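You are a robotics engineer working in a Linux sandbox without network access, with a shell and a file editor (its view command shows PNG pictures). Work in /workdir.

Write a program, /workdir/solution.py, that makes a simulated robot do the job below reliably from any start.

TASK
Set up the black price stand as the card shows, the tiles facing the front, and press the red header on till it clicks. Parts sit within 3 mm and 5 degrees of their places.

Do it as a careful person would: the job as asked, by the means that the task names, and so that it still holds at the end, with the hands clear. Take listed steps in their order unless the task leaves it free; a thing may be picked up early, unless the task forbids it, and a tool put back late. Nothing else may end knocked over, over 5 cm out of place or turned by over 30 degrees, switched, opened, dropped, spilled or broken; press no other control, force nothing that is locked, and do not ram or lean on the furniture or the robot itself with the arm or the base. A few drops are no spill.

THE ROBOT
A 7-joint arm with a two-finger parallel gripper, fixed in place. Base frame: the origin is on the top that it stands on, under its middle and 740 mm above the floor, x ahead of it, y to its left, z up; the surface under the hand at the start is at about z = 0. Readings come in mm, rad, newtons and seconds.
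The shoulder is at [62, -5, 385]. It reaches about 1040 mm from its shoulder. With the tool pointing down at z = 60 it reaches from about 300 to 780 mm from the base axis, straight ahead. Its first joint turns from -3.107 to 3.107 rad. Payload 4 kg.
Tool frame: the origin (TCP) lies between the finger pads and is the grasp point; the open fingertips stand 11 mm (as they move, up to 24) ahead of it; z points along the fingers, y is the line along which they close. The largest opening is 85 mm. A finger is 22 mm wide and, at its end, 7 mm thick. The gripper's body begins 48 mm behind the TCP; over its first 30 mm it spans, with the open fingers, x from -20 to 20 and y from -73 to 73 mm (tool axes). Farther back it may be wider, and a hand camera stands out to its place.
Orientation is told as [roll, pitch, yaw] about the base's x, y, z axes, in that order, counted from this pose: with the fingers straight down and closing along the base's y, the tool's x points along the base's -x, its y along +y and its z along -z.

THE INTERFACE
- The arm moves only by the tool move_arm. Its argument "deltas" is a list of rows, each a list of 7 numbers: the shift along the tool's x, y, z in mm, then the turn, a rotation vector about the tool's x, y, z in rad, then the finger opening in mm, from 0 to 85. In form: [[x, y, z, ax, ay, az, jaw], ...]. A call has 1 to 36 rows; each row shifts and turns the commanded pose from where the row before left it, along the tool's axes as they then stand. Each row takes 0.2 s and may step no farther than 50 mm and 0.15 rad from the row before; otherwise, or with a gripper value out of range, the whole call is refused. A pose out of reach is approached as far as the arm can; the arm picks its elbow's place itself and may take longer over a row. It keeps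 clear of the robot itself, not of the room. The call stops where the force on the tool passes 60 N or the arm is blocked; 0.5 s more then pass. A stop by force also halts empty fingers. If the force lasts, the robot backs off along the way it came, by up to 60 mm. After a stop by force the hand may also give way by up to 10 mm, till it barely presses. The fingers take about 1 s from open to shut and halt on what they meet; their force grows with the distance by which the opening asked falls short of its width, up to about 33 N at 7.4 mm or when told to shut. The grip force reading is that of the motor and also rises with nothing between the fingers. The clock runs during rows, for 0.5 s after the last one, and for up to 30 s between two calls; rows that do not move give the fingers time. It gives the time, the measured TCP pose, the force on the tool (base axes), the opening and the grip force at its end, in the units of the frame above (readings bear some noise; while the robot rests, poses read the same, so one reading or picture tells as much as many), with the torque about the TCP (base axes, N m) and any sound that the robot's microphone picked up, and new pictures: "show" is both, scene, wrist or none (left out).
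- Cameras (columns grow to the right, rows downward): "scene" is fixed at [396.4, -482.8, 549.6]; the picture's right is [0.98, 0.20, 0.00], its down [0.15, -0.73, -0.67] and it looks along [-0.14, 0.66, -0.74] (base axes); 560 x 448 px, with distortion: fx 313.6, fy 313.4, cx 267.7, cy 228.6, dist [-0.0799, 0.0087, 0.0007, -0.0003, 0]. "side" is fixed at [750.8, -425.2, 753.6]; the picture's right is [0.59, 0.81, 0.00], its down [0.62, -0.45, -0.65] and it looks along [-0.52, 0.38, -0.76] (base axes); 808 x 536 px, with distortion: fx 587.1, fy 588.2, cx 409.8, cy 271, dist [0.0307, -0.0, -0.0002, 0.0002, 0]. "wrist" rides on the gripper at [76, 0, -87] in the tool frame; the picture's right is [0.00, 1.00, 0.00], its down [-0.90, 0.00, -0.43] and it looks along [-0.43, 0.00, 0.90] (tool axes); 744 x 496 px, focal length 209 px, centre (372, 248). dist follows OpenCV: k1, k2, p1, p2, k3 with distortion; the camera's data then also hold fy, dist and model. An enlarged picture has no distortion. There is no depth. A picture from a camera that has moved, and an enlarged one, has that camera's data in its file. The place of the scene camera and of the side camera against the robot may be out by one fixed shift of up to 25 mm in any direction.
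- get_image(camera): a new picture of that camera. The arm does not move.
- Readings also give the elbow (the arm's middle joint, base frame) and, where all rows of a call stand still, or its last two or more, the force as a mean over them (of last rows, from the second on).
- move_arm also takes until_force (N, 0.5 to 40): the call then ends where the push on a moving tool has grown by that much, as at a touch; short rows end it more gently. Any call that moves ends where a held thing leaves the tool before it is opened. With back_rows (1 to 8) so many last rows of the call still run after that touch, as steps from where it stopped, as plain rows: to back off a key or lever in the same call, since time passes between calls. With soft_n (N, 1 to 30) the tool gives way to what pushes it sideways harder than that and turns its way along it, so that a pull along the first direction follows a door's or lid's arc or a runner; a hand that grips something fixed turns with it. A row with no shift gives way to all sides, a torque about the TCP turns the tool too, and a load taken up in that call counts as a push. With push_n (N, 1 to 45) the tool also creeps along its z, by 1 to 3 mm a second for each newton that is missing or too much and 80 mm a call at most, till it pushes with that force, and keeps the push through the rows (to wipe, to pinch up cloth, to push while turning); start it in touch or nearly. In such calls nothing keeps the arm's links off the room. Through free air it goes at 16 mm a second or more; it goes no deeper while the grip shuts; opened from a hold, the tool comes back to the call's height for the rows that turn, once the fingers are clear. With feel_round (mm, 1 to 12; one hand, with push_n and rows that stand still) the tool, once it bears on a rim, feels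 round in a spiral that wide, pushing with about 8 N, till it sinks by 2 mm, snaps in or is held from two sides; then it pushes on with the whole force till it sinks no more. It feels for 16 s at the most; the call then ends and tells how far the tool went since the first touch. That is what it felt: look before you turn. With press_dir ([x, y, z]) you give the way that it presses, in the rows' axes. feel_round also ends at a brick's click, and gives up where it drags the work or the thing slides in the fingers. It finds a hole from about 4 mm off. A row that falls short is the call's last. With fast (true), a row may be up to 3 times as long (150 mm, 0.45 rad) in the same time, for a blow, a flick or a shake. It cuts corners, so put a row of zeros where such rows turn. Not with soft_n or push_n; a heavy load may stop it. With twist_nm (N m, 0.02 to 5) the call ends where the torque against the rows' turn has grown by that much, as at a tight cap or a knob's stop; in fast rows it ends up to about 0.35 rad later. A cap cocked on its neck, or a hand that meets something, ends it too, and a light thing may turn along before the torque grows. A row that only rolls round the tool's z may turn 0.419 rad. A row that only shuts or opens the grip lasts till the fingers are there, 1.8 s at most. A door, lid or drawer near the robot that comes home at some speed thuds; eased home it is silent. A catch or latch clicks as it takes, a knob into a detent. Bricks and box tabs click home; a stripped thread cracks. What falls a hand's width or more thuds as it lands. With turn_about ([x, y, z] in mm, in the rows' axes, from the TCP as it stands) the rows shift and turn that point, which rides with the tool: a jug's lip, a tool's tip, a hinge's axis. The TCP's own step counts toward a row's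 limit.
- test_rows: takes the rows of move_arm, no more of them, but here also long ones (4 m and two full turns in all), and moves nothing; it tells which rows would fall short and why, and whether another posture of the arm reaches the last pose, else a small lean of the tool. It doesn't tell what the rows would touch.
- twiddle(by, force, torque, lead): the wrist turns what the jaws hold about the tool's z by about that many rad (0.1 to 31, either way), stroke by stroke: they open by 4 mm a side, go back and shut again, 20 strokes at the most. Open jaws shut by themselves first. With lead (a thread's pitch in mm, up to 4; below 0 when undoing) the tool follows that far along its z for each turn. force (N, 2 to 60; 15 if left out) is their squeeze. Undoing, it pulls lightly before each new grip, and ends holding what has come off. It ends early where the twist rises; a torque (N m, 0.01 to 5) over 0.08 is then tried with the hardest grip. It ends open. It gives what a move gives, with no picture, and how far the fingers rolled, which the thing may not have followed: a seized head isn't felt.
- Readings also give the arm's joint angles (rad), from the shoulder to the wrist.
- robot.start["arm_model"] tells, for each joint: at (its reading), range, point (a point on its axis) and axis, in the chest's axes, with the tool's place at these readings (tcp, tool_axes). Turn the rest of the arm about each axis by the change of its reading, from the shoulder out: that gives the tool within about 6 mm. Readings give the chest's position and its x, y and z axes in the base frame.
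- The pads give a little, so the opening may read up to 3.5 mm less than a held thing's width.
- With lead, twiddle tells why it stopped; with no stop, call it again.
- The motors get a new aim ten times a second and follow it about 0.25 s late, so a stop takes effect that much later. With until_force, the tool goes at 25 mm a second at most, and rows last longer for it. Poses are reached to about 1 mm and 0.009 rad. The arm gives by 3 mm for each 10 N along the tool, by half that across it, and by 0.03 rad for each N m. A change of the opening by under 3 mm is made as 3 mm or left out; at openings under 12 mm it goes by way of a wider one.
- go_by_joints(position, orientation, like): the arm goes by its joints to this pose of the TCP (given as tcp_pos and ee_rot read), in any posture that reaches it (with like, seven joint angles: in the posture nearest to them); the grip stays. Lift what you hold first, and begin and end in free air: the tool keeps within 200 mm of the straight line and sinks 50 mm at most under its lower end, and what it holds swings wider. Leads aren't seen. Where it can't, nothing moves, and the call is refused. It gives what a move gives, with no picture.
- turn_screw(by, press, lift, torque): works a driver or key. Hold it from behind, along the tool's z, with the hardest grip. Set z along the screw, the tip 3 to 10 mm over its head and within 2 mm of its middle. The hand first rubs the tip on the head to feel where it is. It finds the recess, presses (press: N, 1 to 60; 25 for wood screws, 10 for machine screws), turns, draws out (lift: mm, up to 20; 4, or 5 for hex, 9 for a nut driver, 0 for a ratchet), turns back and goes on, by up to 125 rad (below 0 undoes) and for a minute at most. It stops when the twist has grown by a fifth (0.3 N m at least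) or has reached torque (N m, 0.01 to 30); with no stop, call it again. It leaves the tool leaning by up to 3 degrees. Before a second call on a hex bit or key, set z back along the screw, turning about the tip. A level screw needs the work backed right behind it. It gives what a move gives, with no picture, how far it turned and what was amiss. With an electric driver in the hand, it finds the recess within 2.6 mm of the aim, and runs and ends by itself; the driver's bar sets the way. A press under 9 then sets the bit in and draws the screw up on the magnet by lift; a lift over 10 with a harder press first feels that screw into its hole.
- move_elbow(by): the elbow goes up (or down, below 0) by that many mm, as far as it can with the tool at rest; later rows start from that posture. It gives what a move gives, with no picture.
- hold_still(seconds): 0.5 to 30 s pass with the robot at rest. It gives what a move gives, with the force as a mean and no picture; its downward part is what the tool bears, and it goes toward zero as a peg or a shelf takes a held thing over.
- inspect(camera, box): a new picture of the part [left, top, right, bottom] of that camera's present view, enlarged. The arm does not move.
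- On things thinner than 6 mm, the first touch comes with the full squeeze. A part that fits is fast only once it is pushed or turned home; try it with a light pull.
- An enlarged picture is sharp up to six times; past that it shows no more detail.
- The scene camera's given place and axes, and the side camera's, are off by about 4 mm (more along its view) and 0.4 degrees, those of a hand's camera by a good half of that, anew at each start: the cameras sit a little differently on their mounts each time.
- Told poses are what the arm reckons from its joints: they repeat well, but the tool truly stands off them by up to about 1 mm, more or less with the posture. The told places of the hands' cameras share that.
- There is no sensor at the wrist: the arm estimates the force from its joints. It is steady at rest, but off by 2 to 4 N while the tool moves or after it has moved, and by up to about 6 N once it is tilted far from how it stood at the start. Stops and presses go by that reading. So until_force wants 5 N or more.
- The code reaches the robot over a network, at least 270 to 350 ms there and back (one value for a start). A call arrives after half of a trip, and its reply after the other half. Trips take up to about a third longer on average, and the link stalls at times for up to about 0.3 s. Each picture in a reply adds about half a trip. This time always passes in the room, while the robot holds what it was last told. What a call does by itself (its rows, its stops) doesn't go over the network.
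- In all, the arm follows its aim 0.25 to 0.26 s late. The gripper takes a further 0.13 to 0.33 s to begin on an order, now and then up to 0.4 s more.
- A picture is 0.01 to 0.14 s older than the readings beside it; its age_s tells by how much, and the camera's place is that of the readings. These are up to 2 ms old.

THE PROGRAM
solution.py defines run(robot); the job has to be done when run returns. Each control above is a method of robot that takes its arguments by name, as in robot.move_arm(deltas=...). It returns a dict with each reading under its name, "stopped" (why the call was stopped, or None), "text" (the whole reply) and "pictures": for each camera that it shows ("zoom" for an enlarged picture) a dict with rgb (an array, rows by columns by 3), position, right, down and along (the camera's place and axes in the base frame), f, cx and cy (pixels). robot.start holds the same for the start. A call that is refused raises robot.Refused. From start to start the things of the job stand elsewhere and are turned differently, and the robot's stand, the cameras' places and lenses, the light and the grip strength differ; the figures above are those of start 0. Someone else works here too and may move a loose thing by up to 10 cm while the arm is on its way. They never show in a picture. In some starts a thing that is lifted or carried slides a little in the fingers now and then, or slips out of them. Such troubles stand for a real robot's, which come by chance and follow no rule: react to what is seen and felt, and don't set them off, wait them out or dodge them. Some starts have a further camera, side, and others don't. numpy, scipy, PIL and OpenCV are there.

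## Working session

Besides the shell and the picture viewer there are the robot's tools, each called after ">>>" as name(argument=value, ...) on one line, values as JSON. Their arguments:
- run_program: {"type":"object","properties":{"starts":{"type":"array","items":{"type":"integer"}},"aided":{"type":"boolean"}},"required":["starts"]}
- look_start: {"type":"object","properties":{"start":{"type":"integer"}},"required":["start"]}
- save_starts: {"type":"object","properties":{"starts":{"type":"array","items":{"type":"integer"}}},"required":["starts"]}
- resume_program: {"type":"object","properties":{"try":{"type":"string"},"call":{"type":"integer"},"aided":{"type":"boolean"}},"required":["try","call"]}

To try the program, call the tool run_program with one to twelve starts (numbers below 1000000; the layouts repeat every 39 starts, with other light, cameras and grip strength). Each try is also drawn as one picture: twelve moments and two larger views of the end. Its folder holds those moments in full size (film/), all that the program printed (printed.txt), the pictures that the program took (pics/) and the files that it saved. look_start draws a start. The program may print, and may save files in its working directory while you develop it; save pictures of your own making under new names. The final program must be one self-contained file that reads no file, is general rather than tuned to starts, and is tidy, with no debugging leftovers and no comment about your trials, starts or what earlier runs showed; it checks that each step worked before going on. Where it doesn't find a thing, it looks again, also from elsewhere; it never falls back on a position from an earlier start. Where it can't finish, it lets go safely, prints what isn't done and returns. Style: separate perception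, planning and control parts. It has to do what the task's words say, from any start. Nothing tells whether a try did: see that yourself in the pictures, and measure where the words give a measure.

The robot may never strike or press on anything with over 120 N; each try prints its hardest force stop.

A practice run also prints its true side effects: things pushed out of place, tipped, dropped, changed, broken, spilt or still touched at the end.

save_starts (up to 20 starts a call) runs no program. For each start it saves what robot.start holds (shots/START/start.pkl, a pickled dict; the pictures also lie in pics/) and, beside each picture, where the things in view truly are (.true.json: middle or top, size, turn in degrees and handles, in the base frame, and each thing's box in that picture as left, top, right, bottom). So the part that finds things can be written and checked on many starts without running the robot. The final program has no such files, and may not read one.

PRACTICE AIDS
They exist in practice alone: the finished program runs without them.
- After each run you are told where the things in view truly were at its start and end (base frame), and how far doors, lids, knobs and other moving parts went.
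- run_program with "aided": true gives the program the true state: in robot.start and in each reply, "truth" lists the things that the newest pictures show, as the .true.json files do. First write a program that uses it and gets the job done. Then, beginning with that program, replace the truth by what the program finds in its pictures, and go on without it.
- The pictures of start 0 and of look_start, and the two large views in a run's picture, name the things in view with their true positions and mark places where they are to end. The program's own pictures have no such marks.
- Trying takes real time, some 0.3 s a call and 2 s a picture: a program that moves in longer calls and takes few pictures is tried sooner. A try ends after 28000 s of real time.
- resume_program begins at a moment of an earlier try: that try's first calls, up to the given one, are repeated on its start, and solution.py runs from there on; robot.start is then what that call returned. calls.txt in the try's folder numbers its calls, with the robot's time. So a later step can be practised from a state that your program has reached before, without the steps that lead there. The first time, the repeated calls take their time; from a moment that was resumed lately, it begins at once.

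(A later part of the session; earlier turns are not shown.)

```bash
cd /workdir && cat src/2_perception.py
```

```text
# ======================================================================================
# Perception
# ======================================================================================

def sample(image, pixels):
    """The image at pixel positions (rows, columns, 2)."""
    maps = np.clip(pixels - 0.5, -1e4, 1e4).astype(np.float32)
    return cv2.remap(image, maps, None, cv2.INTER_LINEAR, borderMode=cv2.BORDER_REPLICATE)


def camera_pose(picture):
    return frame_of_axes(*(picture[key] for key in ("position", "right", "down", "along")))


class Lens:
    """The wrist camera: its field of view, its told mount and the mount as calibrated."""

    def __init__(self, picture, tool):
        self.f, self.centre = picture["f"], np.array([picture["cx"], picture["cy"]])
        self.size = np.array(picture["rgb"].shape[1::-1])
        self.told = inverse(tool) @ camera_pose(picture)
        self.correct(np.zeros(6))

    def correct(self, twist):
        self.twist, self.mount = twist, self.told @ frame(twist[:3], twist[3:])

    def pixels(self, in_tool):
        local = carry(inverse(self.mount), in_tool)
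        return self.centre + self.f * local[..., :2] / np.maximum(local[..., 2:], 1e-3)

    def shows(self, in_tool, hand, border=12):
        pixels = self.pixels(in_tool)
        inside = ((pixels > border) & (pixels < self.size - border)).all(-1)
        return inside & ~hand.hide(in_tool, self.mount[:3, 3])


class View:
    """A picture of the wrist camera, whole or enlarged. `hand` is what rides with the tool."""

    def __init__(self, picture, lens, hand):
        self.rgb = picture["rgb"].astype(np.float32)
        self.tones = np.sqrt(cv2.GaussianBlur(self.rgb, (0, 0), 0.6))
        self.f, self.centre = picture["f"], np.array([picture["cx"], picture["cy"]])
        self.size = np.array(self.rgb.shape[1::-1])
        self.lens, self.tool = lens, camera_pose(picture) @ inverse(lens.told)
        self.hand = hand.at(self.tool)

    @property
    def camera(self):
        return self.tool @ self.lens.mount

    @property
    def eye(self):
        return self.camera[:3, 3]

    def local(self, points):
        local = carry(inverse(self.camera), points)
        local[..., 2] = np.maximum(local[..., 2], 1e-3)
        return local

    def pixels(self, points):
        local = self.local(points)
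        return self.centre + self.f * local[..., :2] / local[..., 2:]

    def shows(self, points, blockers, hand_margin=2.0):
        pixels = self.pixels(points)
        inside = ((pixels > 2) & (pixels < self.size - 2)).all(-1)
        return inside & ~(blockers + self.hand.grown(hand_margin)).hide(points, self.eye)

    def flatten(self, plane, half_x, half_y, step=0.25):
        """The picture of a rectangle in the x-y plane of `plane`, as seen squarely."""
        xs, ys = np.meshgrid(np.arange(-half_x, half_x, step), np.arange(half_y, -half_y, -step))
        return sample(self.rgb, self.pixels(carry(plane, np.dstack([xs, ys, 0 * xs]))))

    def sharpness(self, plane, half_x, half_y, blockers):
        """Pixels per mm, the worse way, with which such a rectangle is seen; 0 if it is not."""
        grid = itertools.product(np.linspace(-half_x, half_x, 5), (-half_y, 0, half_y), [1.0])
        if not self.shows(carry(plane, np.array(list(grid))), blockers).all():
            return 0.0
        middle = plane[:3, 3]
        facing = unit(self.eye - middle) @ plane[:3, 2]
        return max(facing, 0.0) * self.f / np.linalg.norm(self.eye - middle)


# ---- Coarse search: colours and outlines, laid out on level planes -------------------

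def colour_maps(view, blockers):
    """How red, wooden, dark and plain each pixel is, and whether it shows the table's things."""
    width, height = view.size
    columns, rows = np.meshgrid(np.arange(2, width, 4), np.arange(2, height, 4))
    rays = np.dstack([(np.dstack([columns, rows]) - view.centre) / view.f, np.ones(rows.shape)])
    rays = rays @ view.camera[:3, :3].T
    ground = view.eye + rays * (view.eye[2] / np.maximum(-rays[..., 2:], 0.05))
    free = ~(blockers + view.hand.grown(2)).hide(ground, view.eye)
    coarse = view.rgb[2::4, 2::4][free | (free.sum() < 50)]
    low, high = np.percentile(coarse.sum(1), [45, 85])
    white = np.median(coarse[(coarse.sum(1) >= low) & (coarse.sum(1) <= high)], axis=0)
    r, g, b = np.moveaxis((view.rgb + 6) / (white + 6), 2, 0)
    redness, yellowness = (r - g) / r, (g - b) / r
    warmth = yellowness / np.maximum(redness, 0.05)
    red = ramp(redness, 0.14, 0.3) * ramp(warmth, 0.3, 0.15)
    wood = ramp(redness, 0.08, 0.16) * ramp(redness, 0.6, 0.5) * ramp(warmth, 0.1, 0.3)
    dark = ramp(np.maximum(r, g), 0.85, 0.5) * ramp(redness, 0.2, 0.1)
    plain = 1 - np.maximum.reduce([red, wood, dark])
    free = cv2.erode(cv2.resize(free.astype(np.float32), (width, height)), np.ones((3, 3)))
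    return np.dstack([red, wood, dark, plain]).astype(np.float32) * 2 - 1, free


RED, WOOD, DARK, PLAIN, SIDE_X, SIDE_Y = range(6)


def patch(kind, weight, xs, ys, plane):
    """Probes (x, y, z, kind, weight) on a grid in the x-y plane of `plane`."""
    points = carry(plane, np.array(list(itertools.product(xs, ys, [0.0]))))
    return [(*point, kind, weight / len(points)) for point in points]


def top_probes(half_x, half_y, z, kind, margin, rows=(-0.65, 0.65)):
    """A level top of one colour: its inside, its outline and the other colour round it."""
    plane, xs, ys = frame(z * Z), np.linspace(-half_x, half_x, 10), np.linspace(-half_y, half_y, 4)
    share = half_x / (half_x + half_y)
    return (patch(kind, 0.35, 0.92 * xs, half_y * np.array(rows), plane)
            + patch(kind, -0.1, 0.8 * xs[::3], (-half_y - margin, half_y + margin), plane)
            + patch(kind, -0.1, (-half_x - margin, half_x + margin), 0.6 * ys[::3], plane)
            + patch(SIDE_Y, 0.3 * share + 0.075, 0.9 * xs, (-half_y, half_y), plane)
            + patch(SIDE_X, 0.375 - 0.3 * share, (-half_x, half_x), 0.7 * ys, plane))


STAND_PROBES = (top_probes(120, 37.5, STAND_TOP, DARK, 25)
                + patch(DARK, 0.15, (-POST_X, -69, -23, 23, 69, POST_X), [0], frame(STAND_TOP * Z))
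                + patch(SIDE_Y, 0.15, (-69, -23, 23, 69), (-8, 8), frame(STAND_TOP * Z)))
HOLDER_PROBES = (top_probes(70, 62.5, HOLDER_TOP, WOOD, 20, rows=[0])
                 + patch(WOOD, 0.15, (-64, 0, 64), (-55, 55), frame(HOLDER_TOP * Z))
                 + patch(PLAIN, 0.2, (-50, -22, 22, 50), (-40, 40), frame(69 * Z))
                 + patch(SIDE_Y, 0.3, (-48, -24, 24, 48), (-47, -33, 33, 47), frame(69 * Z)))
CARD_PROBES = (patch(RED, 0.2, np.linspace(-190, 190, 9), [268], CARD_FACE)
               + patch(PLAIN, 0.1, np.linspace(-190, 190, 7), [215], CARD_FACE)
               + patch(RED, 0.25, (-145, -120, -95, 95, 120, 145), [183], CARD_FACE)
               + patch(PLAIN, 0.15, (-190, 190), (55, 183), CARD_FACE)
               + patch(DARK, 0.25, (-155, -120, -85, 85, 120, 155), [55], CARD_FACE)
               + patch(PLAIN, 0.05, np.linspace(-190, 190, 7), [8], CARD_FACE))

# The ways in which each shape can rest on the table, and how it then looks from above.
RESTS = {
    CARD: [(np.eye(4), CARD_PROBES)],
    STAND: [(np.eye(4), STAND_PROBES)],
    HOLDER: [(np.eye(4), HOLDER_PROBES)],
    HEADER: [(frame(18 * Z), top_probes(114, 11, 36, RED, 40)),
             (frame(11 * Z, np.pi / 2 * X), top_probes(114, 18, 22, RED, 30))],
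    TILE: [(frame(7 * Z, np.pi / 2 * X), top_probes(20, 30, 14, PLAIN, 8)),
           (frame(20 * Z, np.pi / 2 * Y), top_probes(30, 7, 40, PLAIN, 8)),
           (frame(30 * Z), top_probes(20, 7, 60, PLAIN, 8))],
}


class Search:
    """Scores every place and yaw of a thing within a square of the table."""

    def __init__(self, views, middle, half, step, blockers):
        self.step, self.pad = step, int(np.ceil(240 / step))
        count = int(half / step) + self.pad
        self.xs, self.ys = (c + step * np.arange(-count, count + 1) for c in middle[:2])
        self.views, self.maps = views, [colour_maps(view, blockers) for view in views]
        self.layers = {}

    def layer(self, z):
        """At height z: the four colour maps, then the edge maps of twelve directions."""
        if z not in self.layers:
            xs, ys = np.meshgrid(self.xs, self.ys)
            points = np.dstack([xs, ys, np.full(xs.shape, float(z))])
            total = np.zeros((16, *xs.shape), np.float32)
            weights = np.full(xs.shape, 0.1, np.float32)
            for view, (colours, free) in zip(self.views, self.maps):
                pixels = view.pixels(points)
                weight = sample(free, pixels) * ((pixels > 0) & (pixels < view.size)).all(-1)
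                blur = 0.4 * self.step * view.f / (view.eye[2] - z + 1e-3)
                tones = sample(cv2.GaussianBlur(view.tones, (0, 0), np.clip(blur, 0.3, 5)), pixels)
                slope_x, slope_y = (cv2.Sobel(tones, -1, i, 1 - i, scale=0.25) for i in (1, 0))
                slopes = [np.linalg.norm(slope_x * np.float32(np.cos(a)) + slope_y * np.float32(np.sin(a)),
                                         axis=2) for a in np.arange(12) * np.pi / 12]
                sides = [np.maximum(s - t, 0) / (s + 0.7) for s, t in zip(slopes, np.roll(slopes, 6, 0))]
                total += weight * np.concatenate([np.moveaxis(sample(colours, pixels), 2, 0),
                                                  2 * np.array(sides) - 0.5])
                weights += weight
            self.layers[z] = total / weights
        return self.layers[z]

    def peaks(self, probes, count, turn=np.pi):
        """The best (score, level pose) of the thing that the probes describe."""
        pad, size = self.pad, len(self.xs) - 2 * self.pad
        reach = max(np.hypot(probe[0], probe[1]) for probe in probes)
        yaws = np.linspace(0, turn, int(turn * reach / self.step / 1.2), endpoint=False)
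        scores = np.zeros((len(yaws), size, size), np.float32)
        for score, yaw in zip(scores, yaws):
            cos, sin = np.cos(yaw), np.sin(yaw)
            for x, y, z, kind, weight in probes:
                if kind >= SIDE_X:
                    kind = SIDE_X + (round(yaw * 12 / np.pi) + 6 * (kind - SIDE_X)) % 12
                column = pad + round((x * cos - y * sin) / self.step)
                row = pad + round((x * sin + y * cos) / self.step)
                score += np.float32(weight) * self.layer(round(z))[kind, row:row + size, column:column + size]
        peaks = []
        for _ in range(count):
            k, row, column = np.unravel_index(scores.argmax(), scores.shape)
            peaks.append((scores[k, row, column], level(self.xs[column + pad], self.ys[row + pad], yaws[k])))
            same = np.abs((yaws - yaws[k] + turn / 2) % turn - turn / 2) < 0.4
            near = int(0.2 * reach / self.step) + 1
            scores[same, max(row - near, 0):row + near + 1, max(column - near, 0):column + near + 1] = -9
        return peaks


# ---- Fine measurement: a shape's edges are drawn onto the edges in the pictures ------

ON_TABLE = np.array([20, 20, 0.05, 2e-4, 2e-4, 0.2])
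ON_TABLE_AS_SEEN = np.array([20, 20, 1.0, 0.003, 0.003, 0.2])
IN_HAND = np.array([4, 0.5, 6, 0.004, 0.1, 0.004])
MOUNT_SLACK = np.array([2.0, 2.0, 4.0, 0.004, 0.004, 0.004])
TRIES = np.vstack([np.zeros(6), np.random.default_rng(0).uniform(-1, 1, (4000, 6))])


class Fit:
    """One shape being measured in some views. `slack` is how far its pose may differ from the
    guess, as three shifts and three turns about the axes of the pose `axes`."""

    def __init__(self, shape, pose, slack, blockers, views, axes=np.eye(4), hand_margin=2.0):
        self.shape, self.guess, self.slack, self.views = shape, pose, slack, list(views)
        self.blockers, self.axes, self.hand_margin = blockers, axes[:3, :3], hand_margin
        self.twist, self.match, self.seen = np.zeros(6), 0.0, 0
        self.shares = (0, 0)

    @property
    def pose(self):
        pose = frame(turn=self.axes @ self.twist[3:]) @ self.guess
        pose[:3, 3] = self.guess[:3, 3] + self.axes @ self.twist[:3]
        return pose

    def visible_pieces(self, view):
        pose = self.pose
        pieces = carry(pose, self.shape.pieces)
        normals = self.shape.faces @ pose[:3, :3].T
        facing = (normals @ unit(view.eye - pieces[:, 2])[..., None])[..., 0].max(1) > 0.05
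        blockers = self.blockers + self.shape.solids.at(pose).grown(-0.4)
        keep = facing & view.shows(pieces[:, ::2], blockers, self.hand_margin).all(1)
        keep &= np.linalg.norm(view.pixels(pieces[:, 4]) - view.pixels(pieces[:, 0]), axis=1) > 1.5
        return pieces[keep]

    def expected(self, ridges, slopes, span, reach):
        """Where on its profile each piece's edge lies if the shape is moved to meet most ridges."""
        radius = np.linalg.norm(self.shape.pieces[:, 2], axis=1).mean()
        tries = TRIES * np.minimum(1.5 * self.slack, 0.8 * reach / np.repeat([1, radius], 3))
        spots = 18 + np.round(slopes @ tries.T * (20 / span)[:, None]).astype(int)
        bumps = np.pad(cv2.GaussianBlur(ridges, (9, 1), 1.8), ((0, 0), (0, 1)))
        votes = np.take_along_axis(bumps, np.clip(spots, -1, 37), axis=1).sum(0)
        return spots[:, np.argmax(votes * (1 - 0.02 * (TRIES ** 2).sum(1)))]

    def observe(self, view, reach):
        """For each visible piece of edge: how a twist of the shape and of the camera would shift
        it, how far off the picture's edge lies, that edge's strength and the size of a pixel."""
        pieces = self.visible_pieces(view)
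        if len(pieces) == 0:
            return None
        middles, pixels, local = pieces[:, 2], view.pixels(pieces), view.local(pieces[:, 2])
        normals = unit(pixels[:, 4] - pixels[:, 0])[:, ::-1] * (-1, 1)
        ways = np.column_stack([normals, -(normals * local[:, :2]).sum(1) / local[:, 2]])
        by_camera = -np.hstack([ways, np.cross(local, ways)])
        ways = ways @ view.camera[:3, :3].T
        by_shape = np.hstack([ways @ self.axes, np.cross(middles - self.pose[:3, 3], ways) @ self.axes])

        pixel = local[:, 2] / view.f
        span = np.maximum(reach, 3 * pixel)
        offsets = (span / pixel)[:, None] * np.linspace(-1, 1, 41)
        spots = pixels[:, :, None] + (offsets[..., None] * normals[:, None])[:, None]
        profiles = sample(view.tones, spots.reshape(-1, 41, 2)).reshape(-1, 5, 41, 3).mean(1)
        steps = np.linalg.norm(profiles[:, 2:] - profiles[:, :-2], axis=2) * np.maximum(20 * pixel / span, 1)[:, None]
        before, here, after = steps[:, :-2], steps[:, 1:-1], steps[:, 2:]
        ridges = here * ((here >= before) & (here > after))
        merits = ridges / (ridges + 1.5)
        centres, width = (self.expected(merits, by_shape, span, reach), 6) if reach > 3 else (np.array([18]), 18)
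        best = np.arange(len(pieces)), (merits * np.exp(-((np.arange(37) - centres[:, None]) / width) ** 2)).argmax(1)
        between = (before - after)[best] / np.minimum(2 * (before + after - 2 * here)[best], -1e-6)
        found = (best[1] - 18 + np.clip(between, -1, 1)) * span / 20
        lengthwise = np.abs(unit(pieces[:, 4] - pieces[:, 0]) @ self.pose[:3, 0]) > 0.9
        return by_shape, by_camera, found, ridges[best], pixel, lengthwise


def levelled(shape, pose):
    """The nearest pose at which the shape stands squarely on the table."""
    up = pose[:3, np.abs(pose[2, :3]).argmax()]
    pose = frame(pose[:3, 3], np.cross(up * np.sign(up[2]), Z)) @ frame(-pose[:3, 3]) @ pose
    return raised(pose, -lowest(shape, pose))


def align(fits, reaches, lens=None):
    """Refines the fits' poses together, and with `lens` the camera's mount as well. Afterwards
    a fit's `match` is the share of its visible edges that the pictures bear out."""
    slack = np.concatenate([fit.slack for fit in fits] + [MOUNT_SLACK if lens else np.full(6, 1e-9)])
    for reach in reaches:
        blocks = []
        for k, fit in enumerate(fits):
            for by_shape, by_camera, *edges in filter(None, (fit.observe(view, reach) for view in fit.views)):
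                slopes = np.zeros((len(by_shape), len(slack)))
                slopes[:, 6 * k:6 * k + 6], slopes[:, -6:] = by_shape, by_camera
                blocks.append((slopes, *edges, np.full(len(slopes), k)))
        if not blocks:
            return
        slopes, found, strength, pixel, lengthwise, owner = (np.concatenate(column) for column in zip(*blocks))
        twist = np.concatenate([fit.twist for fit in fits] + [lens.twist if lens else np.zeros(6)])
        noise, step = np.hypot(0.5 * pixel, 0.3), np.zeros(len(slack))
        for width in (2.0, 0.5, 0.25, 0.15, 0.15):
            miss = (found - slopes @ step) / np.maximum(width * reach, noise)
            weights = ramp(strength, 0.15, 1.0) / (1 + miss ** 2) / noise ** 2
            normal = slopes.T @ (weights[:, None] * slopes) + np.diag(slack ** -2.0)
            step = np.linalg.solve(normal, slopes.T @ (weights * found) - twist / slack ** 2)
        borne_out = (strength > 0.3) & (np.abs(found - slopes @ step) < np.maximum(0.8, 0.8 * pixel))
        for k, fit in enumerate(fits):
            fit.twist = fit.twist + step[6 * k:6 * k + 6]
            fit.seen = int((owner == k).sum())
            fit.match = borne_out[owner == k].sum() / max(fit.seen, 8)
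            fit.shares = [(int(borne_out[(owner == k) & m].sum()), int(((owner == k) & m).sum())) for m in (lengthwise, ~lengthwise)]
        if lens:
            lens.correct(lens.twist + step[-6:])


def measure(shape, pose, slack, blockers, views, reaches=(6, 3, 1.5, 1), **options):
    fit = Fit(shape, pose, slack, blockers, views, **options)
    align([fit], reaches)
    return fit


# ---- Reading print -------------------------------------------------------------------

def ink_of(flat, stroke):
    """How much darker than the paper round it each pixel is, from 0 to 1."""
    grey = cv2.GaussianBlur(flat.mean(2), (0, 0), 1.0)
    paper = cv2.morphologyEx(grey, cv2.MORPH_CLOSE, np.ones((stroke, stroke), np.uint8))
    return 1 - grey / np.maximum(paper, 1)


def glyph_in(flat, stroke):
    """The dark sign on a flattened picture, as (scaled ink, aspect); None if that is blank."""
    ink = ink_of(flat, stroke)
    count, labels, stats, _ = cv2.connectedComponentsWithStats(
        (ink > max(0.2, 0.45 * np.percentile(ink, 99.5))).astype(np.uint8))
    height, width = ink.shape
    inner = [i for i, (x, y, w, h, area) in enumerate(stats)
             if i and area > 0.004 * ink.size and min(x, y, width - x - w, height - y - h) > 0]
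    rows, columns = np.nonzero(np.isin(labels, inner))
    if len(rows) < 0.015 * ink.size:
        return None
    sign = ink[rows.min():rows.max() + 1, columns.min():columns.max() + 1]
    scaled = cv2.GaussianBlur(cv2.resize(sign, (24, 24), interpolation=cv2.INTER_AREA), (0, 0), 0.9)
    return unit((scaled - scaled.mean()).ravel()), sign.shape[1] / sign.shape[0]


def likeness(one, two):
    return one[0] @ two[0] - 0.3 * abs(np.log(one[1] / two[1]))


class Reader:
    """Reads signs and marks in whichever of the views shows them best. A mark is told as True,
    False, or None where no view shows its place."""

    def __init__(self, views, blockers):
        self.views, self.blockers = views, blockers

    def flat(self, plane, half_x, half_y):
        grades = [view.sharpness(plane, half_x, half_y, self.blockers) for view in self.views]
        return self.views[np.argmax(grades)].flatten(plane, half_x, half_y) if max(grades) > 0.55 else None

    def sign(self, plane, half_x, half_y, stroke):
        """A glyph; False where that place is blank, None where it isn't seen."""
        flat = self.flat(plane, half_x, half_y)
        return None if flat is None else glyph_in(flat, stroke) or False

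    def card_signs(self, pose):
        return [self.sign(pose @ cell, 28, 38, 61) for cell in CARD_CELLS]

    def face_sign(self, pose):
        return self.sign(pose @ TILE_FACE, 18.5, 23, 41)

    def top_sign(self, pose):
        return self.sign(pose @ TILE_TOP, 19, 6.5, 17)

    def lettering(self, pose):
        """Whether the stand's front has bright print in its middle, against its blank ends."""
        flat = self.flat(pose @ STAND_FRONT, 80, 8)
        if flat is None:
            return None
        grey = cv2.GaussianBlur(flat[..., :2].mean(2), (0, 0), 1.5)
        ground = cv2.morphologyEx(grey, cv2.MORPH_OPEN, np.ones((1, 61), np.uint8))
        left, one, two, right = np.array_split((grey - ground) / (ground + 20), 4, axis=1)
        return np.percentile([one, two], 92) - np.percentile([left, right], 92) > 0.2

    def holes(self, pose):
        """Whether the header's underside shows the holes for the pegs."""
        flats = [self.flat(pose @ HEADER_UNDERSIDE @ frame(x * X), 9, 9) for x in (-POST_X, POST_X)]
        reds = [cv2.GaussianBlur(flat[..., 0], (0, 0), 3) for flat in flats if flat is not None]
        return np.mean([red[24:48, 24:48].min() / np.median(red) for red in reds]) < 0.75 if reds else None


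def marked_side(pose, axis, mark):
    """Of a pose and its half turn about the axis, the one at which `mark` finds its mark, or else
    the one at which it may be hidden. None if that does not tell them apart."""
    sides = pose, pose @ frame(turn=np.pi * axis)
    one, two = (0.5 if found is None else float(bool(found)) for found in map(mark, sides))
    return None if one == two else sides[two > one]


# ---- The scene -----------------------------------------------------------------------

class Scene:
    """The things found so far, each measured and read in the light of the others."""

    GOOD_MATCH = 0.7

    def __init__(self, lens):
        self.lens, self.things, self.calibration = lens, [], []

    def family(self, thing):
        """A thing and what it carries."""
        return [thing] + [other for other in self.things if other.carrier is thing]

    def others(self, thing):
        return [other for other in self.things if other is not thing and other.carrier is not thing]

    def blockers(self, thing):
        return ROBOT_BASE + boxes_of(self.others(thing))

    def outline(self, thing):
        """The corners of what there is to see of a thing."""
        if thing.shape is CARD:
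            return carry(thing.pose @ CARD_FACE, np.array([(x, y, 1) for x in (-170, 170) for y in (35, 205)]))
        return boxes_of(self.family(thing)).corners()

    def put(self, thing, pose):
        shift = pose @ inverse(thing.pose)
        for member in self.family(thing):
            member.pose = shift @ member.pose

    def fit(self, thing, pose, views, slack, reaches):
        back = inverse(thing.pose)
        shape = thing.shape.with_parts((part.shape, back @ part.pose) for part in self.family(thing)[1:])
        return measure(shape, pose, slack, self.blockers(thing), views, reaches)

    def candidates(self, thing, search):
        """The poses at which the search's views show such a thing, the likeliest first."""
        known, found = self.blockers(thing), []
        for rest, probes in RESTS[thing.shape]:
            for score, spot in search.peaks(probes, 6, np.pi * (1 + (thing.shape is CARD))):
                if thing.shape is not CARD and spot[:3, 0] @ thing.pose[:3, 0] < 0:
                    spot = spot @ HALF_TURN
                boxes = thing.shape.solids.at(spot @ rest)
                if known.clearance(boxes.frames[None], boxes.halves)[0] > -15 and np.linalg.norm(spot[:2, 3]) < 1000:
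                    fit = self.fit(thing, spot @ rest, search.views, ON_TABLE, (14, 9, 5, 3))
                    found.append((2 * score + fit.match, fit.pose))
        return sorted(found, key=lambda entry: -entry[0])

    def settle(self, thing, views):
        """Measures a thing in close views, and the camera's mount with it. False if it isn't there."""
        poses = [thing.pose]
        if thing.shape is HEADER:
            poses = [level(*thing.place[:2], np.arctan2(*thing.pose[1::-1, 0])) @ rest for rest, _ in RESTS[HEADER]]
        fit = max((self.fit(thing, pose, views, ON_TABLE, (14, 6, 3, 1.5)) for pose in poses), key=lambda fit: fit.match)
        mount = self.lens.twist
        align(self.calibration + [fit], (8, 5, 3, 1.5, 1), self.lens)
        if fit.match < self.GOOD_MATCH:
            self.lens.correct(mount)
            return False
        self.calibration.append(fit)
        self.put(thing, fit.pose)
        return True

    def confirm(self, thing, view):
        """Measures a thing once more where it is taken to be. False if it isn't there."""
        pose = thing.pose if thing.carrier else levelled(thing.shape, thing.pose)
        fit = self.fit(thing, pose, [view], ON_TABLE_AS_SEEN, (6, 3, 1.5, 1))
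        if fit.match >= self.GOOD_MATCH:
            self.put(thing, fit.pose)
        return fit.match >= self.GOOD_MATCH

    def in_hand(self, thing, view):
        """The pose of a held thing, which may have slid and turned between the pads."""
        options = dict(blockers=self.blockers(thing), views=[view], axes=view.tool, hand_margin=0.5)
        still = measure(thing.shape, thing.pose, IN_HAND / 10, reaches=(1, 1), **options)
        slid = measure(thing.shape, thing.pose, IN_HAND, reaches=(8, 4, 2, 1, 1), **options)
        return thing.pose if still.match > 0.99 else slid.pose

    def read(self, thing, views):
        """Reads what a thing shows and turns its pose the right way round. False if that isn't seen."""
        reader, pose = Reader(views, self.blockers(thing)), thing.pose
        if thing.shape is HOLDER:
            return all([bool(tile.glyphs) or self.read(tile, views) for tile in self.family(thing)[1:]])
        if thing.shape is CARD:
            thing.glyphs = reader.card_signs(pose)
            return all(thing.glyphs)
        if thing.shape is TILE:
            pose = pose if thing.carrier else marked_side(pose, Y, reader.top_sign)
            pose = None if pose is None else marked_side(pose, Z, reader.face_sign)
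        else:
            pose = marked_side(pose, *((Z, reader.lettering) if thing.shape is STAND else (X, reader.holes)))
        if pose is None:
            return False
        thing.pose = pose
        if thing.shape is TILE:
            thing.glyphs += filter(None, (reader.face_sign(pose), reader.top_sign(pose)))
        return thing.shape is not TILE or bool(thing.glyphs)
```

```bash
cd /workdir && cat src/3_planning.py
```

```text
# ======================================================================================
# Planning
# ======================================================================================

JAW_MARGIN = 16.0
BACK_OFF = frame(-75 * Z)
CARRY_HEIGHT = 105.0
REGRIP_COST = 6.0
SAME_SIGN = 0.76


def lift_for(shape, pose):
    """How far a thing is lifted from this pose so that it clears the low things on the table."""
    return max(CARRY_HEIGHT - lowest(shape, pose), 35.0)


class Kinematics:
    """The arm's postures, worked out for many poses at a time."""

    SWIVELS = (0.0, 0.7, -0.7)
    WRIST = 310.0

    def __init__(self, start):
        model = start["arm_model"]
        chest = frame_of_axes(start["chest position"], *start["chest axes"])
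        self.zero = np.array(model["at"])
        self.low, self.high = np.array(model["range"]).T
        self.points = carry(chest, np.array(model["point"]))[..., None]
        self.axes = unit(np.array(model["axis"]) @ chest[:3, :3].T)
        self.tool = chest @ frame_of_axes(model["tcp"], *model["tool_axes"])
        self.tool[:3, :3] = Rotation.from_matrix(self.tool[:3, :3]).as_matrix()

    def forward(self, joints):
        """The tool's poses and Jacobians; shifts count in wrist lengths."""
        turns = (joints - self.zero)[..., None] * self.axes
        turns = Rotation.from_rotvec(turns.reshape(-1, 3)).as_matrix().reshape(-1, 7, 3, 3)
        links = np.tile(np.eye(4), (len(joints), 7, 1, 1))
        links[..., :3, :3], links[..., :3, 3:] = turns, self.points - turns @ self.points
        links = np.stack(list(itertools.accumulate(links.swapaxes(0, 1), np.matmul)), axis=1)
        tools = links[:, -1] @ self.tool
        axes = (links[..., :3, :3] @ self.axes[..., None])[..., 0]
        points = (links[..., :3, :3] @ self.points + links[..., :3, 3:])[..., 0]
        shifts = np.cross(axes, tools[:, None, :3, 3] - points) / self.WRIST
        return tools, np.concatenate([shifts, axes], axis=2).swapaxes(1, 2)

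    def poses(self, joints):
        return self.forward(np.atleast_2d(joints))[0]

    def solve(self, poses, joints, rounds=12, keep_swivel=False):
        """Postures near the given ones, and whether they reach the poses."""
        for _ in range(rounds):
            tools, slopes = self.forward(joints)
            turns = Rotation.from_matrix(poses[:, :3, :3] @ tools[:, :3, :3].swapaxes(1, 2))
            miss = np.hstack([(poses - tools)[:, :3, 3] / self.WRIST, turns.as_rotvec()])
            slopes[:, :, 2] *= not keep_swivel
            damped = slopes @ slopes.swapaxes(1, 2) + 1e-3 * np.eye(6)
            step = (slopes.swapaxes(1, 2) @ np.linalg.solve(damped, miss[..., None]))[..., 0]
            step /= np.maximum(np.abs(step).max(1, keepdims=True) / 0.6, 1)
            joints = np.clip(joints + step, self.low + 0.04, self.high - 0.04)
        return joints, np.linalg.norm(miss, axis=1) < 3e-3

    def seeds(self, poses, swivels):
        """Rough elbow-up postures."""
        wrists = poses[:, :3, 3] - self.WRIST * poses[:, :3, 2] - SHOULDER
        joints = np.tile([0.0, 0.6, 0.0, 1.6, 0.0, 0.9, 0.0], (len(poses), 1))
        joints[:, 0], joints[:, 2] = np.arctan2(wrists[:, 1], wrists[:, 0]) + 0.7 * swivels, swivels
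        left = self.poses(joints)[:, :3, :3].swapaxes(1, 2) @ poses[:, :3, :3]
        roll = joints[:, 6] - np.arctan2(left[:, 1, 0] - left[:, 0, 1], left[:, 0, 0] + left[:, 1, 1])
        joints[:, 6] = (roll + np.pi) % (2 * np.pi) - np.pi
        return joints

    def strain(self, joints):
        """How near a posture is to the joints' limits or to a stretched arm."""
        room = np.minimum(joints - self.low, self.high - joints)
        return 2 * ramp(room, 0.35, 0.04).sum(1) + 3 * ramp(joints[:, 3], 0.8, 0.3)

    def chains(self, steps):
        """For poses (steps, rows, 4, 4) to be passed in turn: each row's cost and its postures."""
        count = steps.shape[1]
        steps = np.tile(steps, (1, len(self.SWIVELS), 1, 1))
        swivels = np.repeat(self.SWIVELS, count)
        joints = self.solve(steps[0], self.seeds(steps[0], swivels), keep_swivel=True)[0]
        costs, chain = np.abs(swivels), []
        for poses in steps:
            before = joints
            joints, reached = self.solve(poses, joints, 6)
            smooth = np.abs(joints - before).max(1) < 0.9
            costs = costs + np.where(reached & smooth, self.strain(joints) / len(steps), np.inf)
            chain.append(joints)
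        best = costs.reshape(-1, count).argmin(0) * count + np.arange(count)
        return costs[best], np.array(chain)[:, best]


@dataclass
class Grips:
    """Ways to hold a box-shaped thing between the pads, as tool poses in the thing's frame.
    Grips of one kind differ only in where the pads lie on it."""
    poses: np.ndarray
    widths: np.ndarray
    kinds: np.ndarray
    costs: np.ndarray

    @classmethod
    def only(cls, pose, width):
        return cls(pose[None], np.array([width]), np.zeros(1, int), np.zeros(1))

    @classmethod
    def of(cls, shape, lens):
        half, corners = shape.solids.halves[0], shape.solids.corners()
        pad = np.array(list(itertools.product(np.arange(-10, 11, 4), [0], np.arange(-37, 0, 3))))
        found = []
        kinds = itertools.product(np.flatnonzero(half < 25), np.radians(np.arange(0, 360, 15)), (1, -1))
        for kind, (axis, angle, side) in enumerate(kinds):
            width, y = 2 * half[axis], side * np.eye(3)[axis]
            z = np.roll([0, np.cos(angle), np.sin(angle)], axis)
            tip = fingertip(width)
            spots = [{0.0, *np.clip([room, -room], -30, 30), *np.clip([room, -room], -85, 85)}
                     for room in np.maximum(half - 15, 0) * (1 - np.abs(y))]
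            for anchor, depth in itertools.product(itertools.product(*spots), (13, 8, 3, -2)):
                pose = frame_of_axes(anchor + (depth - tip) * z, np.cross(y, z), y, z)
                area = 12 * (np.abs(carry(pose, pad + tip * Z)) < half).all(1).sum()
                lever = np.linalg.norm(anchor)
                if area >= 120:
                    cost = 3 * ramp(area, 560, 120) + lever / 100 + 4 * ramp(lever, 35, 85) + width / 30
                    found.append((pose, width, kind, cost))
        grips = cls(*map(np.array, zip(*found)))
        for width in set(grips.widths):
            rows = grips.widths == width
            back = inverse(grips.poses[rows])
            in_tool = corners @ back[:, :3, :3].swapaxes(1, 2) + back[:, None, :3, 3]
            grips.costs[rows] += 2 * (lens.shows(in_tool, hand_boxes(width), 35).sum(1) < 2)
        return grips


@dataclass
class Move:
    """One pick and place: the grip, where the thing is to go, and the postures over both ends."""
    cost: float
    grip: np.ndarray
    width: float
    goal: np.ndarray
    before_pick: np.ndarray
    before_place: np.ndarray


class Planner:
    def __init__(self, start, lens):
        self.kinematics, self.lens = Kinematics(start), lens
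        self.grips = {shape: Grips.of(shape, lens) for shape in (TILE, HEADER)}
        self.failed_poses = []

    @staticmethod
    def obstacles(things):
        return sum((thing.boxes.grown(8 * (thing.shape is CARD)) for thing in things),
                   TABLE.at(frame(-Z)) + ROBOT_BASE.grown(3))

    @staticmethod
    def gaps(tools, carried, obstacles):
        return obstacles.clearance(tools[:, None] @ carried.frames, carried.halves)

    def chains(self, steps):
        """As the kinematics' chains, with a cost for poses like those at which the arm has failed."""
        costs, postures = self.kinematics.chains(steps)
        for pose in self.failed_poses:
            near = np.linalg.norm(steps[..., :3, 3] - pose[:3, 3], axis=-1) < 60
            alike = np.linalg.norm(steps[..., :3, :3] - pose[:3, :3], axis=(-1, -2)) < 0.45
            costs = costs + 4 * (near & alike).any(0)
        return costs, postures

    # ---- Routes ----------------------------------------------------------------------

    def hops(self, start, end):
        """Postures from start to end, so close that the tool stays near each straight line."""
        places = self.kinematics.poses(np.linspace(start, end, 9))[:, :3, 3]
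        bulge = np.linalg.norm(places - np.linspace(places[0], places[-1], 9), axis=1).max()
        if bulge < 120 and places[:, 2].min() > places[::8, 2].min() - 25:
            return [end]
        middle = (start + end) / 2
        return self.hops(start, middle) + self.hops(middle, end)

    def route(self, start, end, carried, obstacles):
        """The postures by which the hand, with what it carries, gets from start to end."""
        ends = np.array([start, end])
        tools = self.kinematics.poses(ends)
        end_gaps, ways = self.gaps(tools, carried, obstacles), [[start, end]]
        for height, back in itertools.product((220, 300, 380, 460, 540), (0, 100)):
            away = tools @ frame(-back * Z)
            away[:, 2, 3] = np.maximum(away[:, 2, 3], height)
            one, two = self.kinematics.solve(away, ends)[0]
            ways += [[start, one, end], [start, two, end], [start, one, two, end]]
        best, most_room = None, -12.0
        for way in ways:
            path = self.kinematics.poses(np.concatenate(
                [np.linspace(a, b, 8 + int(16 * np.abs(a - b).max())) for a, b in zip(way, way[1:])]))
            gone = np.linalg.norm(path[:, None, :3, 3] - tools[:, :3, 3], axis=2)
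            gaps = self.gaps(path, carried, obstacles)
            room = (gaps - np.minimum((end_gaps - 3 + 0.1 * gone).min(1), 25)).min()
            if room > most_room and gaps.min() > min(end_gaps.min() - 1, 8):
                best, most_room = way, room
            if most_room > 0:
                break
        if best is None:
            raise Trouble("no free way for the arm")
        return [hop for a, b in zip(best, best[1:]) if np.abs(a - b).max() > 0.01 for hop in self.hops(a, b)]

    # ---- Viewpoints ------------------------------------------------------------------

    def overview(self, azimuth, joints):
        """Postures high over the table from which the camera looks all round."""
        spot = SHOULDER[:2] + 380 * np.array([np.cos(azimuth), np.sin(azimuth)])
        yaws = azimuth + np.pi + np.array([-2.1, 0, 2.1])
        poses = np.array([level(*spot, yaw, 420) @ POINTING_DOWN for yaw in yaws])
        postures = self.kinematics.chains(poses[None])[1][0]
        return min(postures, postures[::-1], key=lambda order: abs(order[0, 6] - joints[6]))

    def viewpoint(self, points, side, joints, hand, things):
        """A posture from which the camera sees the points well, from about the direction `side` + up."""
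        middle = points.mean(0)
        poses = []
        for bearing, reach, height, (askew, lean) in itertools.product(
                np.arctan2(side[1], side[0]) + np.radians([0, 25, -25, 50, -50, 90, -90]), (100, 170, 240),
                (190, 260, 340), ((0, 0), (0.7, 0), (-0.7, 0), (1.4, 0), (-1.4, 0), (0, 0.4))):
            pose = level(0, 0, bearing + askew + np.pi, height) @ POINTING_DOWN @ frame(turn=-lean * Y)
            eye = middle[:2] + reach * np.array([np.cos(bearing), np.sin(bearing)])
            pose[:2, 3] = eye - (pose @ self.lens.mount)[:2, 3]
            poses.append(pose)
        poses = np.array(poses)
        poses = poses[self.gaps(poses, hand + HAND_CAMERA, self.obstacles(things)) > 35]
        if len(poses) == 0:
            raise Trouble("no place to look from")
        eyes, back = (poses @ self.lens.mount)[:, :3, 3], inverse(poses)
        blockers = ROBOT_BASE + boxes_of(thing for thing in things if thing.shape is CARD)
        seen = self.lens.shows(points @ back[:, :3, :3].swapaxes(1, 2) + back[:, None, :3, 3], hand.grown(4))
        seen &= ~blockers.hide(points, eyes[:, None])
        wanted = unit(side + Z)
        costs, (postures,) = self.chains(poses[None])
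        costs += 3 * ramp(self.gaps(poses, hand + HAND_CAMERA, ROBOT_BASE.grown(60)), 30, 0)
        costs += (8 * (1 - seen.mean(1)) + 8 * (1 - unit(eyes - middle) @ wanted)
                  + np.linalg.norm(eyes - middle, axis=1) / 250 + 0.1 * np.abs(postures - joints).max(1))
        if not np.isfinite(costs.min()):
            raise Trouble("no place to look from")
        return postures[costs.argmin()]

    # ---- Picking and placing ---------------------------------------------------------

    @staticmethod
    def stations(shape, pose, grips):
        """The tool backed off from the grip, at the grip, and lifted with the thing."""
        tools = pose @ grips
        return np.array([tools @ BACK_OFF, tools, raised(tools, lift_for(shape, pose))])

    def crowding(self, shape, pose, grips, width, obstacles):
        """How tight it is for the open hand at the thing, on its way in, and on its way up."""
        hand = hand_boxes(width + JAW_MARGIN) + HAND_CAMERA
        backed, tools, lifted = self.stations(shape, pose, grips)
        gaps = self.gaps(tools, hand, obstacles + shape.solids.at(pose))
        for end, share in itertools.product((backed, lifted), (0.25, 0.55, 1.0)):
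            free = gaps > 2.5
            if free.any():
                gaps[free] = np.minimum(gaps[free], self.gaps((tools + share * (end - tools))[free], hand, obstacles))
        return np.where(gaps > 2.5, 3 * ramp(gaps, 8, 2.5), np.inf)

    def direct(self, shape, ends, obstacles, grips=None):
        """The best move in one grip that suits the thing at each of the poses `ends`, or None."""
        grips = grips or self.grips[shape]
        costs = grips.costs
        for pose in ends:
            tools = pose @ grips.poses
            lean = np.arccos(np.clip(-tools[:, 2, 2], -1, 1))
            low_camera = ramp(tools[:, 2, :3] @ self.lens.mount[:3, 3], 75, 25)
            costs = costs + np.where(lean < 1.1, lean + 3 * lean ** 3 + low_camera, np.inf)
        for pose, width in itertools.product(ends, set(grips.widths)):
            rows = np.flatnonzero(np.isfinite(costs) & (grips.widths == width))
            if len(rows):
                costs[rows] += self.crowding(shape, pose, grips.poses[rows], width, obstacles)
        rows = np.argsort(costs)[:np.isfinite(costs).sum()]
        rows = rows[np.unique(grips.kinds[rows], return_index=True)[1]]
        if len(rows) == 0:
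            return None
        steps = np.concatenate([self.stations(shape, pose, grips.poses[rows]) for pose in ends], axis=1)
        strains, postures = self.chains(steps)
        totals = costs[rows] + strains.reshape(len(ends), -1).sum(0)
        best = totals.argmin()
        if not np.isfinite(totals[best]):
            return None
        row = rows[best]
        return Move(totals[best], grips.poses[row], grips.widths[row], ends[-1],
                    postures[0, best], postures[2, best - len(rows)])

    def free_spots(self, near, things, count):
        """Roomy spots of the table, between the robot and the things that stand on it."""
        outline = np.concatenate([thing.boxes.corners()[:, :2] for thing in things] + [[(150, -100), (150, 100)]])
        hull = cv2.convexHull(outline.astype(np.float32))
        spots = np.array([(x, y, 0) for x in range(-200, 800, 30) for y in range(-700, 700, 30)
                          if cv2.pointPolygonTest(hull, (x, y), True) > 20])
        post = Boxes.spanning((0, 0, 0, 0, 0, 250))
        room = (boxes_of(things) + ROBOT_BASE).clearance(
            np.array([frame(spot) for spot in spots])[:, None] @ post.frames, post.halves, 120.0)
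        reach = np.linalg.norm((spots - SHOULDER)[:, :2], axis=1)
        costs = np.where(room > 35, np.abs(reach - 440) / 3 + np.linalg.norm(spots - near, axis=1) / 10 - room, np.inf)
        chosen = []
        while len(chosen) < count and np.isfinite(costs.min()):
            chosen.append(spots[costs.argmin()])
            costs[np.linalg.norm(spots - chosen[-1], axis=1) < 100] = np.inf
        return chosen

    def next_move(self, thing, goals, others):
        """A move to one of the goals, or else to a rest on the table from which the thing can be
        taken in a better grip."""
        shape, obstacles = thing.shape, self.obstacles(others)

        def onward(start):
            return cheapest(self.direct(shape, (start, goal), obstacles) for goal in goals)

        best = onward(thing.pose)
        least = best.cost if best else np.inf
        for tried, spot in enumerate(self.free_spots(thing.place, others, 3)):
            if least < REGRIP_COST + (14 if tried else 3):
                break
            for rest in resting_poses(shape, spot):
                first = self.direct(shape, (thing.pose, rest), obstacles)
                if first and first.cost + REGRIP_COST < least:
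                    second = onward(rest)
                    total = REGRIP_COST + first.cost + (second.cost if second else 60 - 20 * rest[2, 2])
                    if total < least:
                        best, least = first, total
        if best is None:
            raise Trouble(f"no way to take hold of the {thing.name}")
        return best

    def setting_down(self, thing, grip, width, goals, others):
        """For a thing that is held: a move to one of the goals, or else to a rest on the table."""
        obstacles, grips = self.obstacles(others), Grips.only(grip, width)
        move = cheapest(self.direct(thing.shape, (goal,), obstacles, grips) for goal in goals)
        move = move or cheapest(self.direct(thing.shape, (rest,), obstacles, grips)
                                for spot in self.free_spots(thing.place, others, 2)
                                for rest in resting_poses(thing.shape, spot))
        if move is None:
            raise Trouble(f"no place to set the {thing.name} down")
        return move

    def assignment(self, tiles, signs, stand, things):
        """For each sign a tile that shows it, as (tile, number of its slot), the nearest to the robot first."""
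        costs = np.full((len(signs), len(tiles)), np.inf)
        for (i, sign), (j, tile) in itertools.product(enumerate(signs), enumerate(tiles)):
            alike = max((likeness(sign, glyph) for glyph in tile.glyphs), default=0)
            if alike > SAME_SIGN:
                obstacles = self.obstacles(thing for thing in things if thing is not tile)
                move = self.direct(TILE, (tile.pose, stand.pose @ SLOTS[i]), obstacles)
                costs[i, j] = (min(move.cost, 20) if move else 20) + 20 * (1 - alike)
        choices = min(itertools.permutations(range(len(tiles)), len(signs)),
                      key=lambda choice: costs[range(len(signs)), choice].sum())
        if not np.isfinite(costs[range(len(signs)), choices].sum()):
            raise Trouble("not every sign of the card is on a tile")
        return [(tiles[choices[i]], i) for i in sorted(
            range(len(signs)), key=lambda i: np.linalg.norm((tiles[choices[i]].place - SHOULDER)[:2]))]

    def pressing(self, header, things):
        """A posture with the shut fingertips a little above the middle of the header."""
        leans = [0 * X] + [angle * axis for angle in (0.25, -0.25, 0.5, -0.5) for axis in (X, Y)]
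        choices = list(itertools.product(leans, np.arange(4) * np.pi / 2))
        poses = np.array([header.pose @ frame(55 * Z, lean) @ frame(turn=yaw * Z) @ POINTING_DOWN
                          @ frame(-fingertip(0) * Z) for lean, yaw in choices])
        costs, (postures, _) = self.chains(np.array([poses, raised(poses, -45)]))
        costs += [6 * np.linalg.norm(lean) + abs(np.sin(yaw)) for lean, yaw in choices]
        obstacles = self.obstacles(thing for thing in things if thing is not header)
        costs[self.gaps(raised(poses, -40), hand_boxes(0) + HAND_CAMERA, obstacles) < 10] = np.inf
        if not np.isfinite(costs.min()):
            raise Trouble("no way to press on the header")
        return postures[costs.argmin()]


def cheapest(moves):
    return min(filter(None, moves), key=lambda move: move.cost, default=None)


def resting_poses(shape, spot):
    """A box-shaped thing on each face but its top, at eight yaws."""
    tips = [np.eye(4)] + [frame(turn=np.pi / 2 * axis) for axis in (Y, -Y, X, -X)]
    return [level(*spot[:2], yaw, -lowest(shape, tip)) @ tip for tip in tips for yaw in np.arange(8) * np.pi / 4]
```

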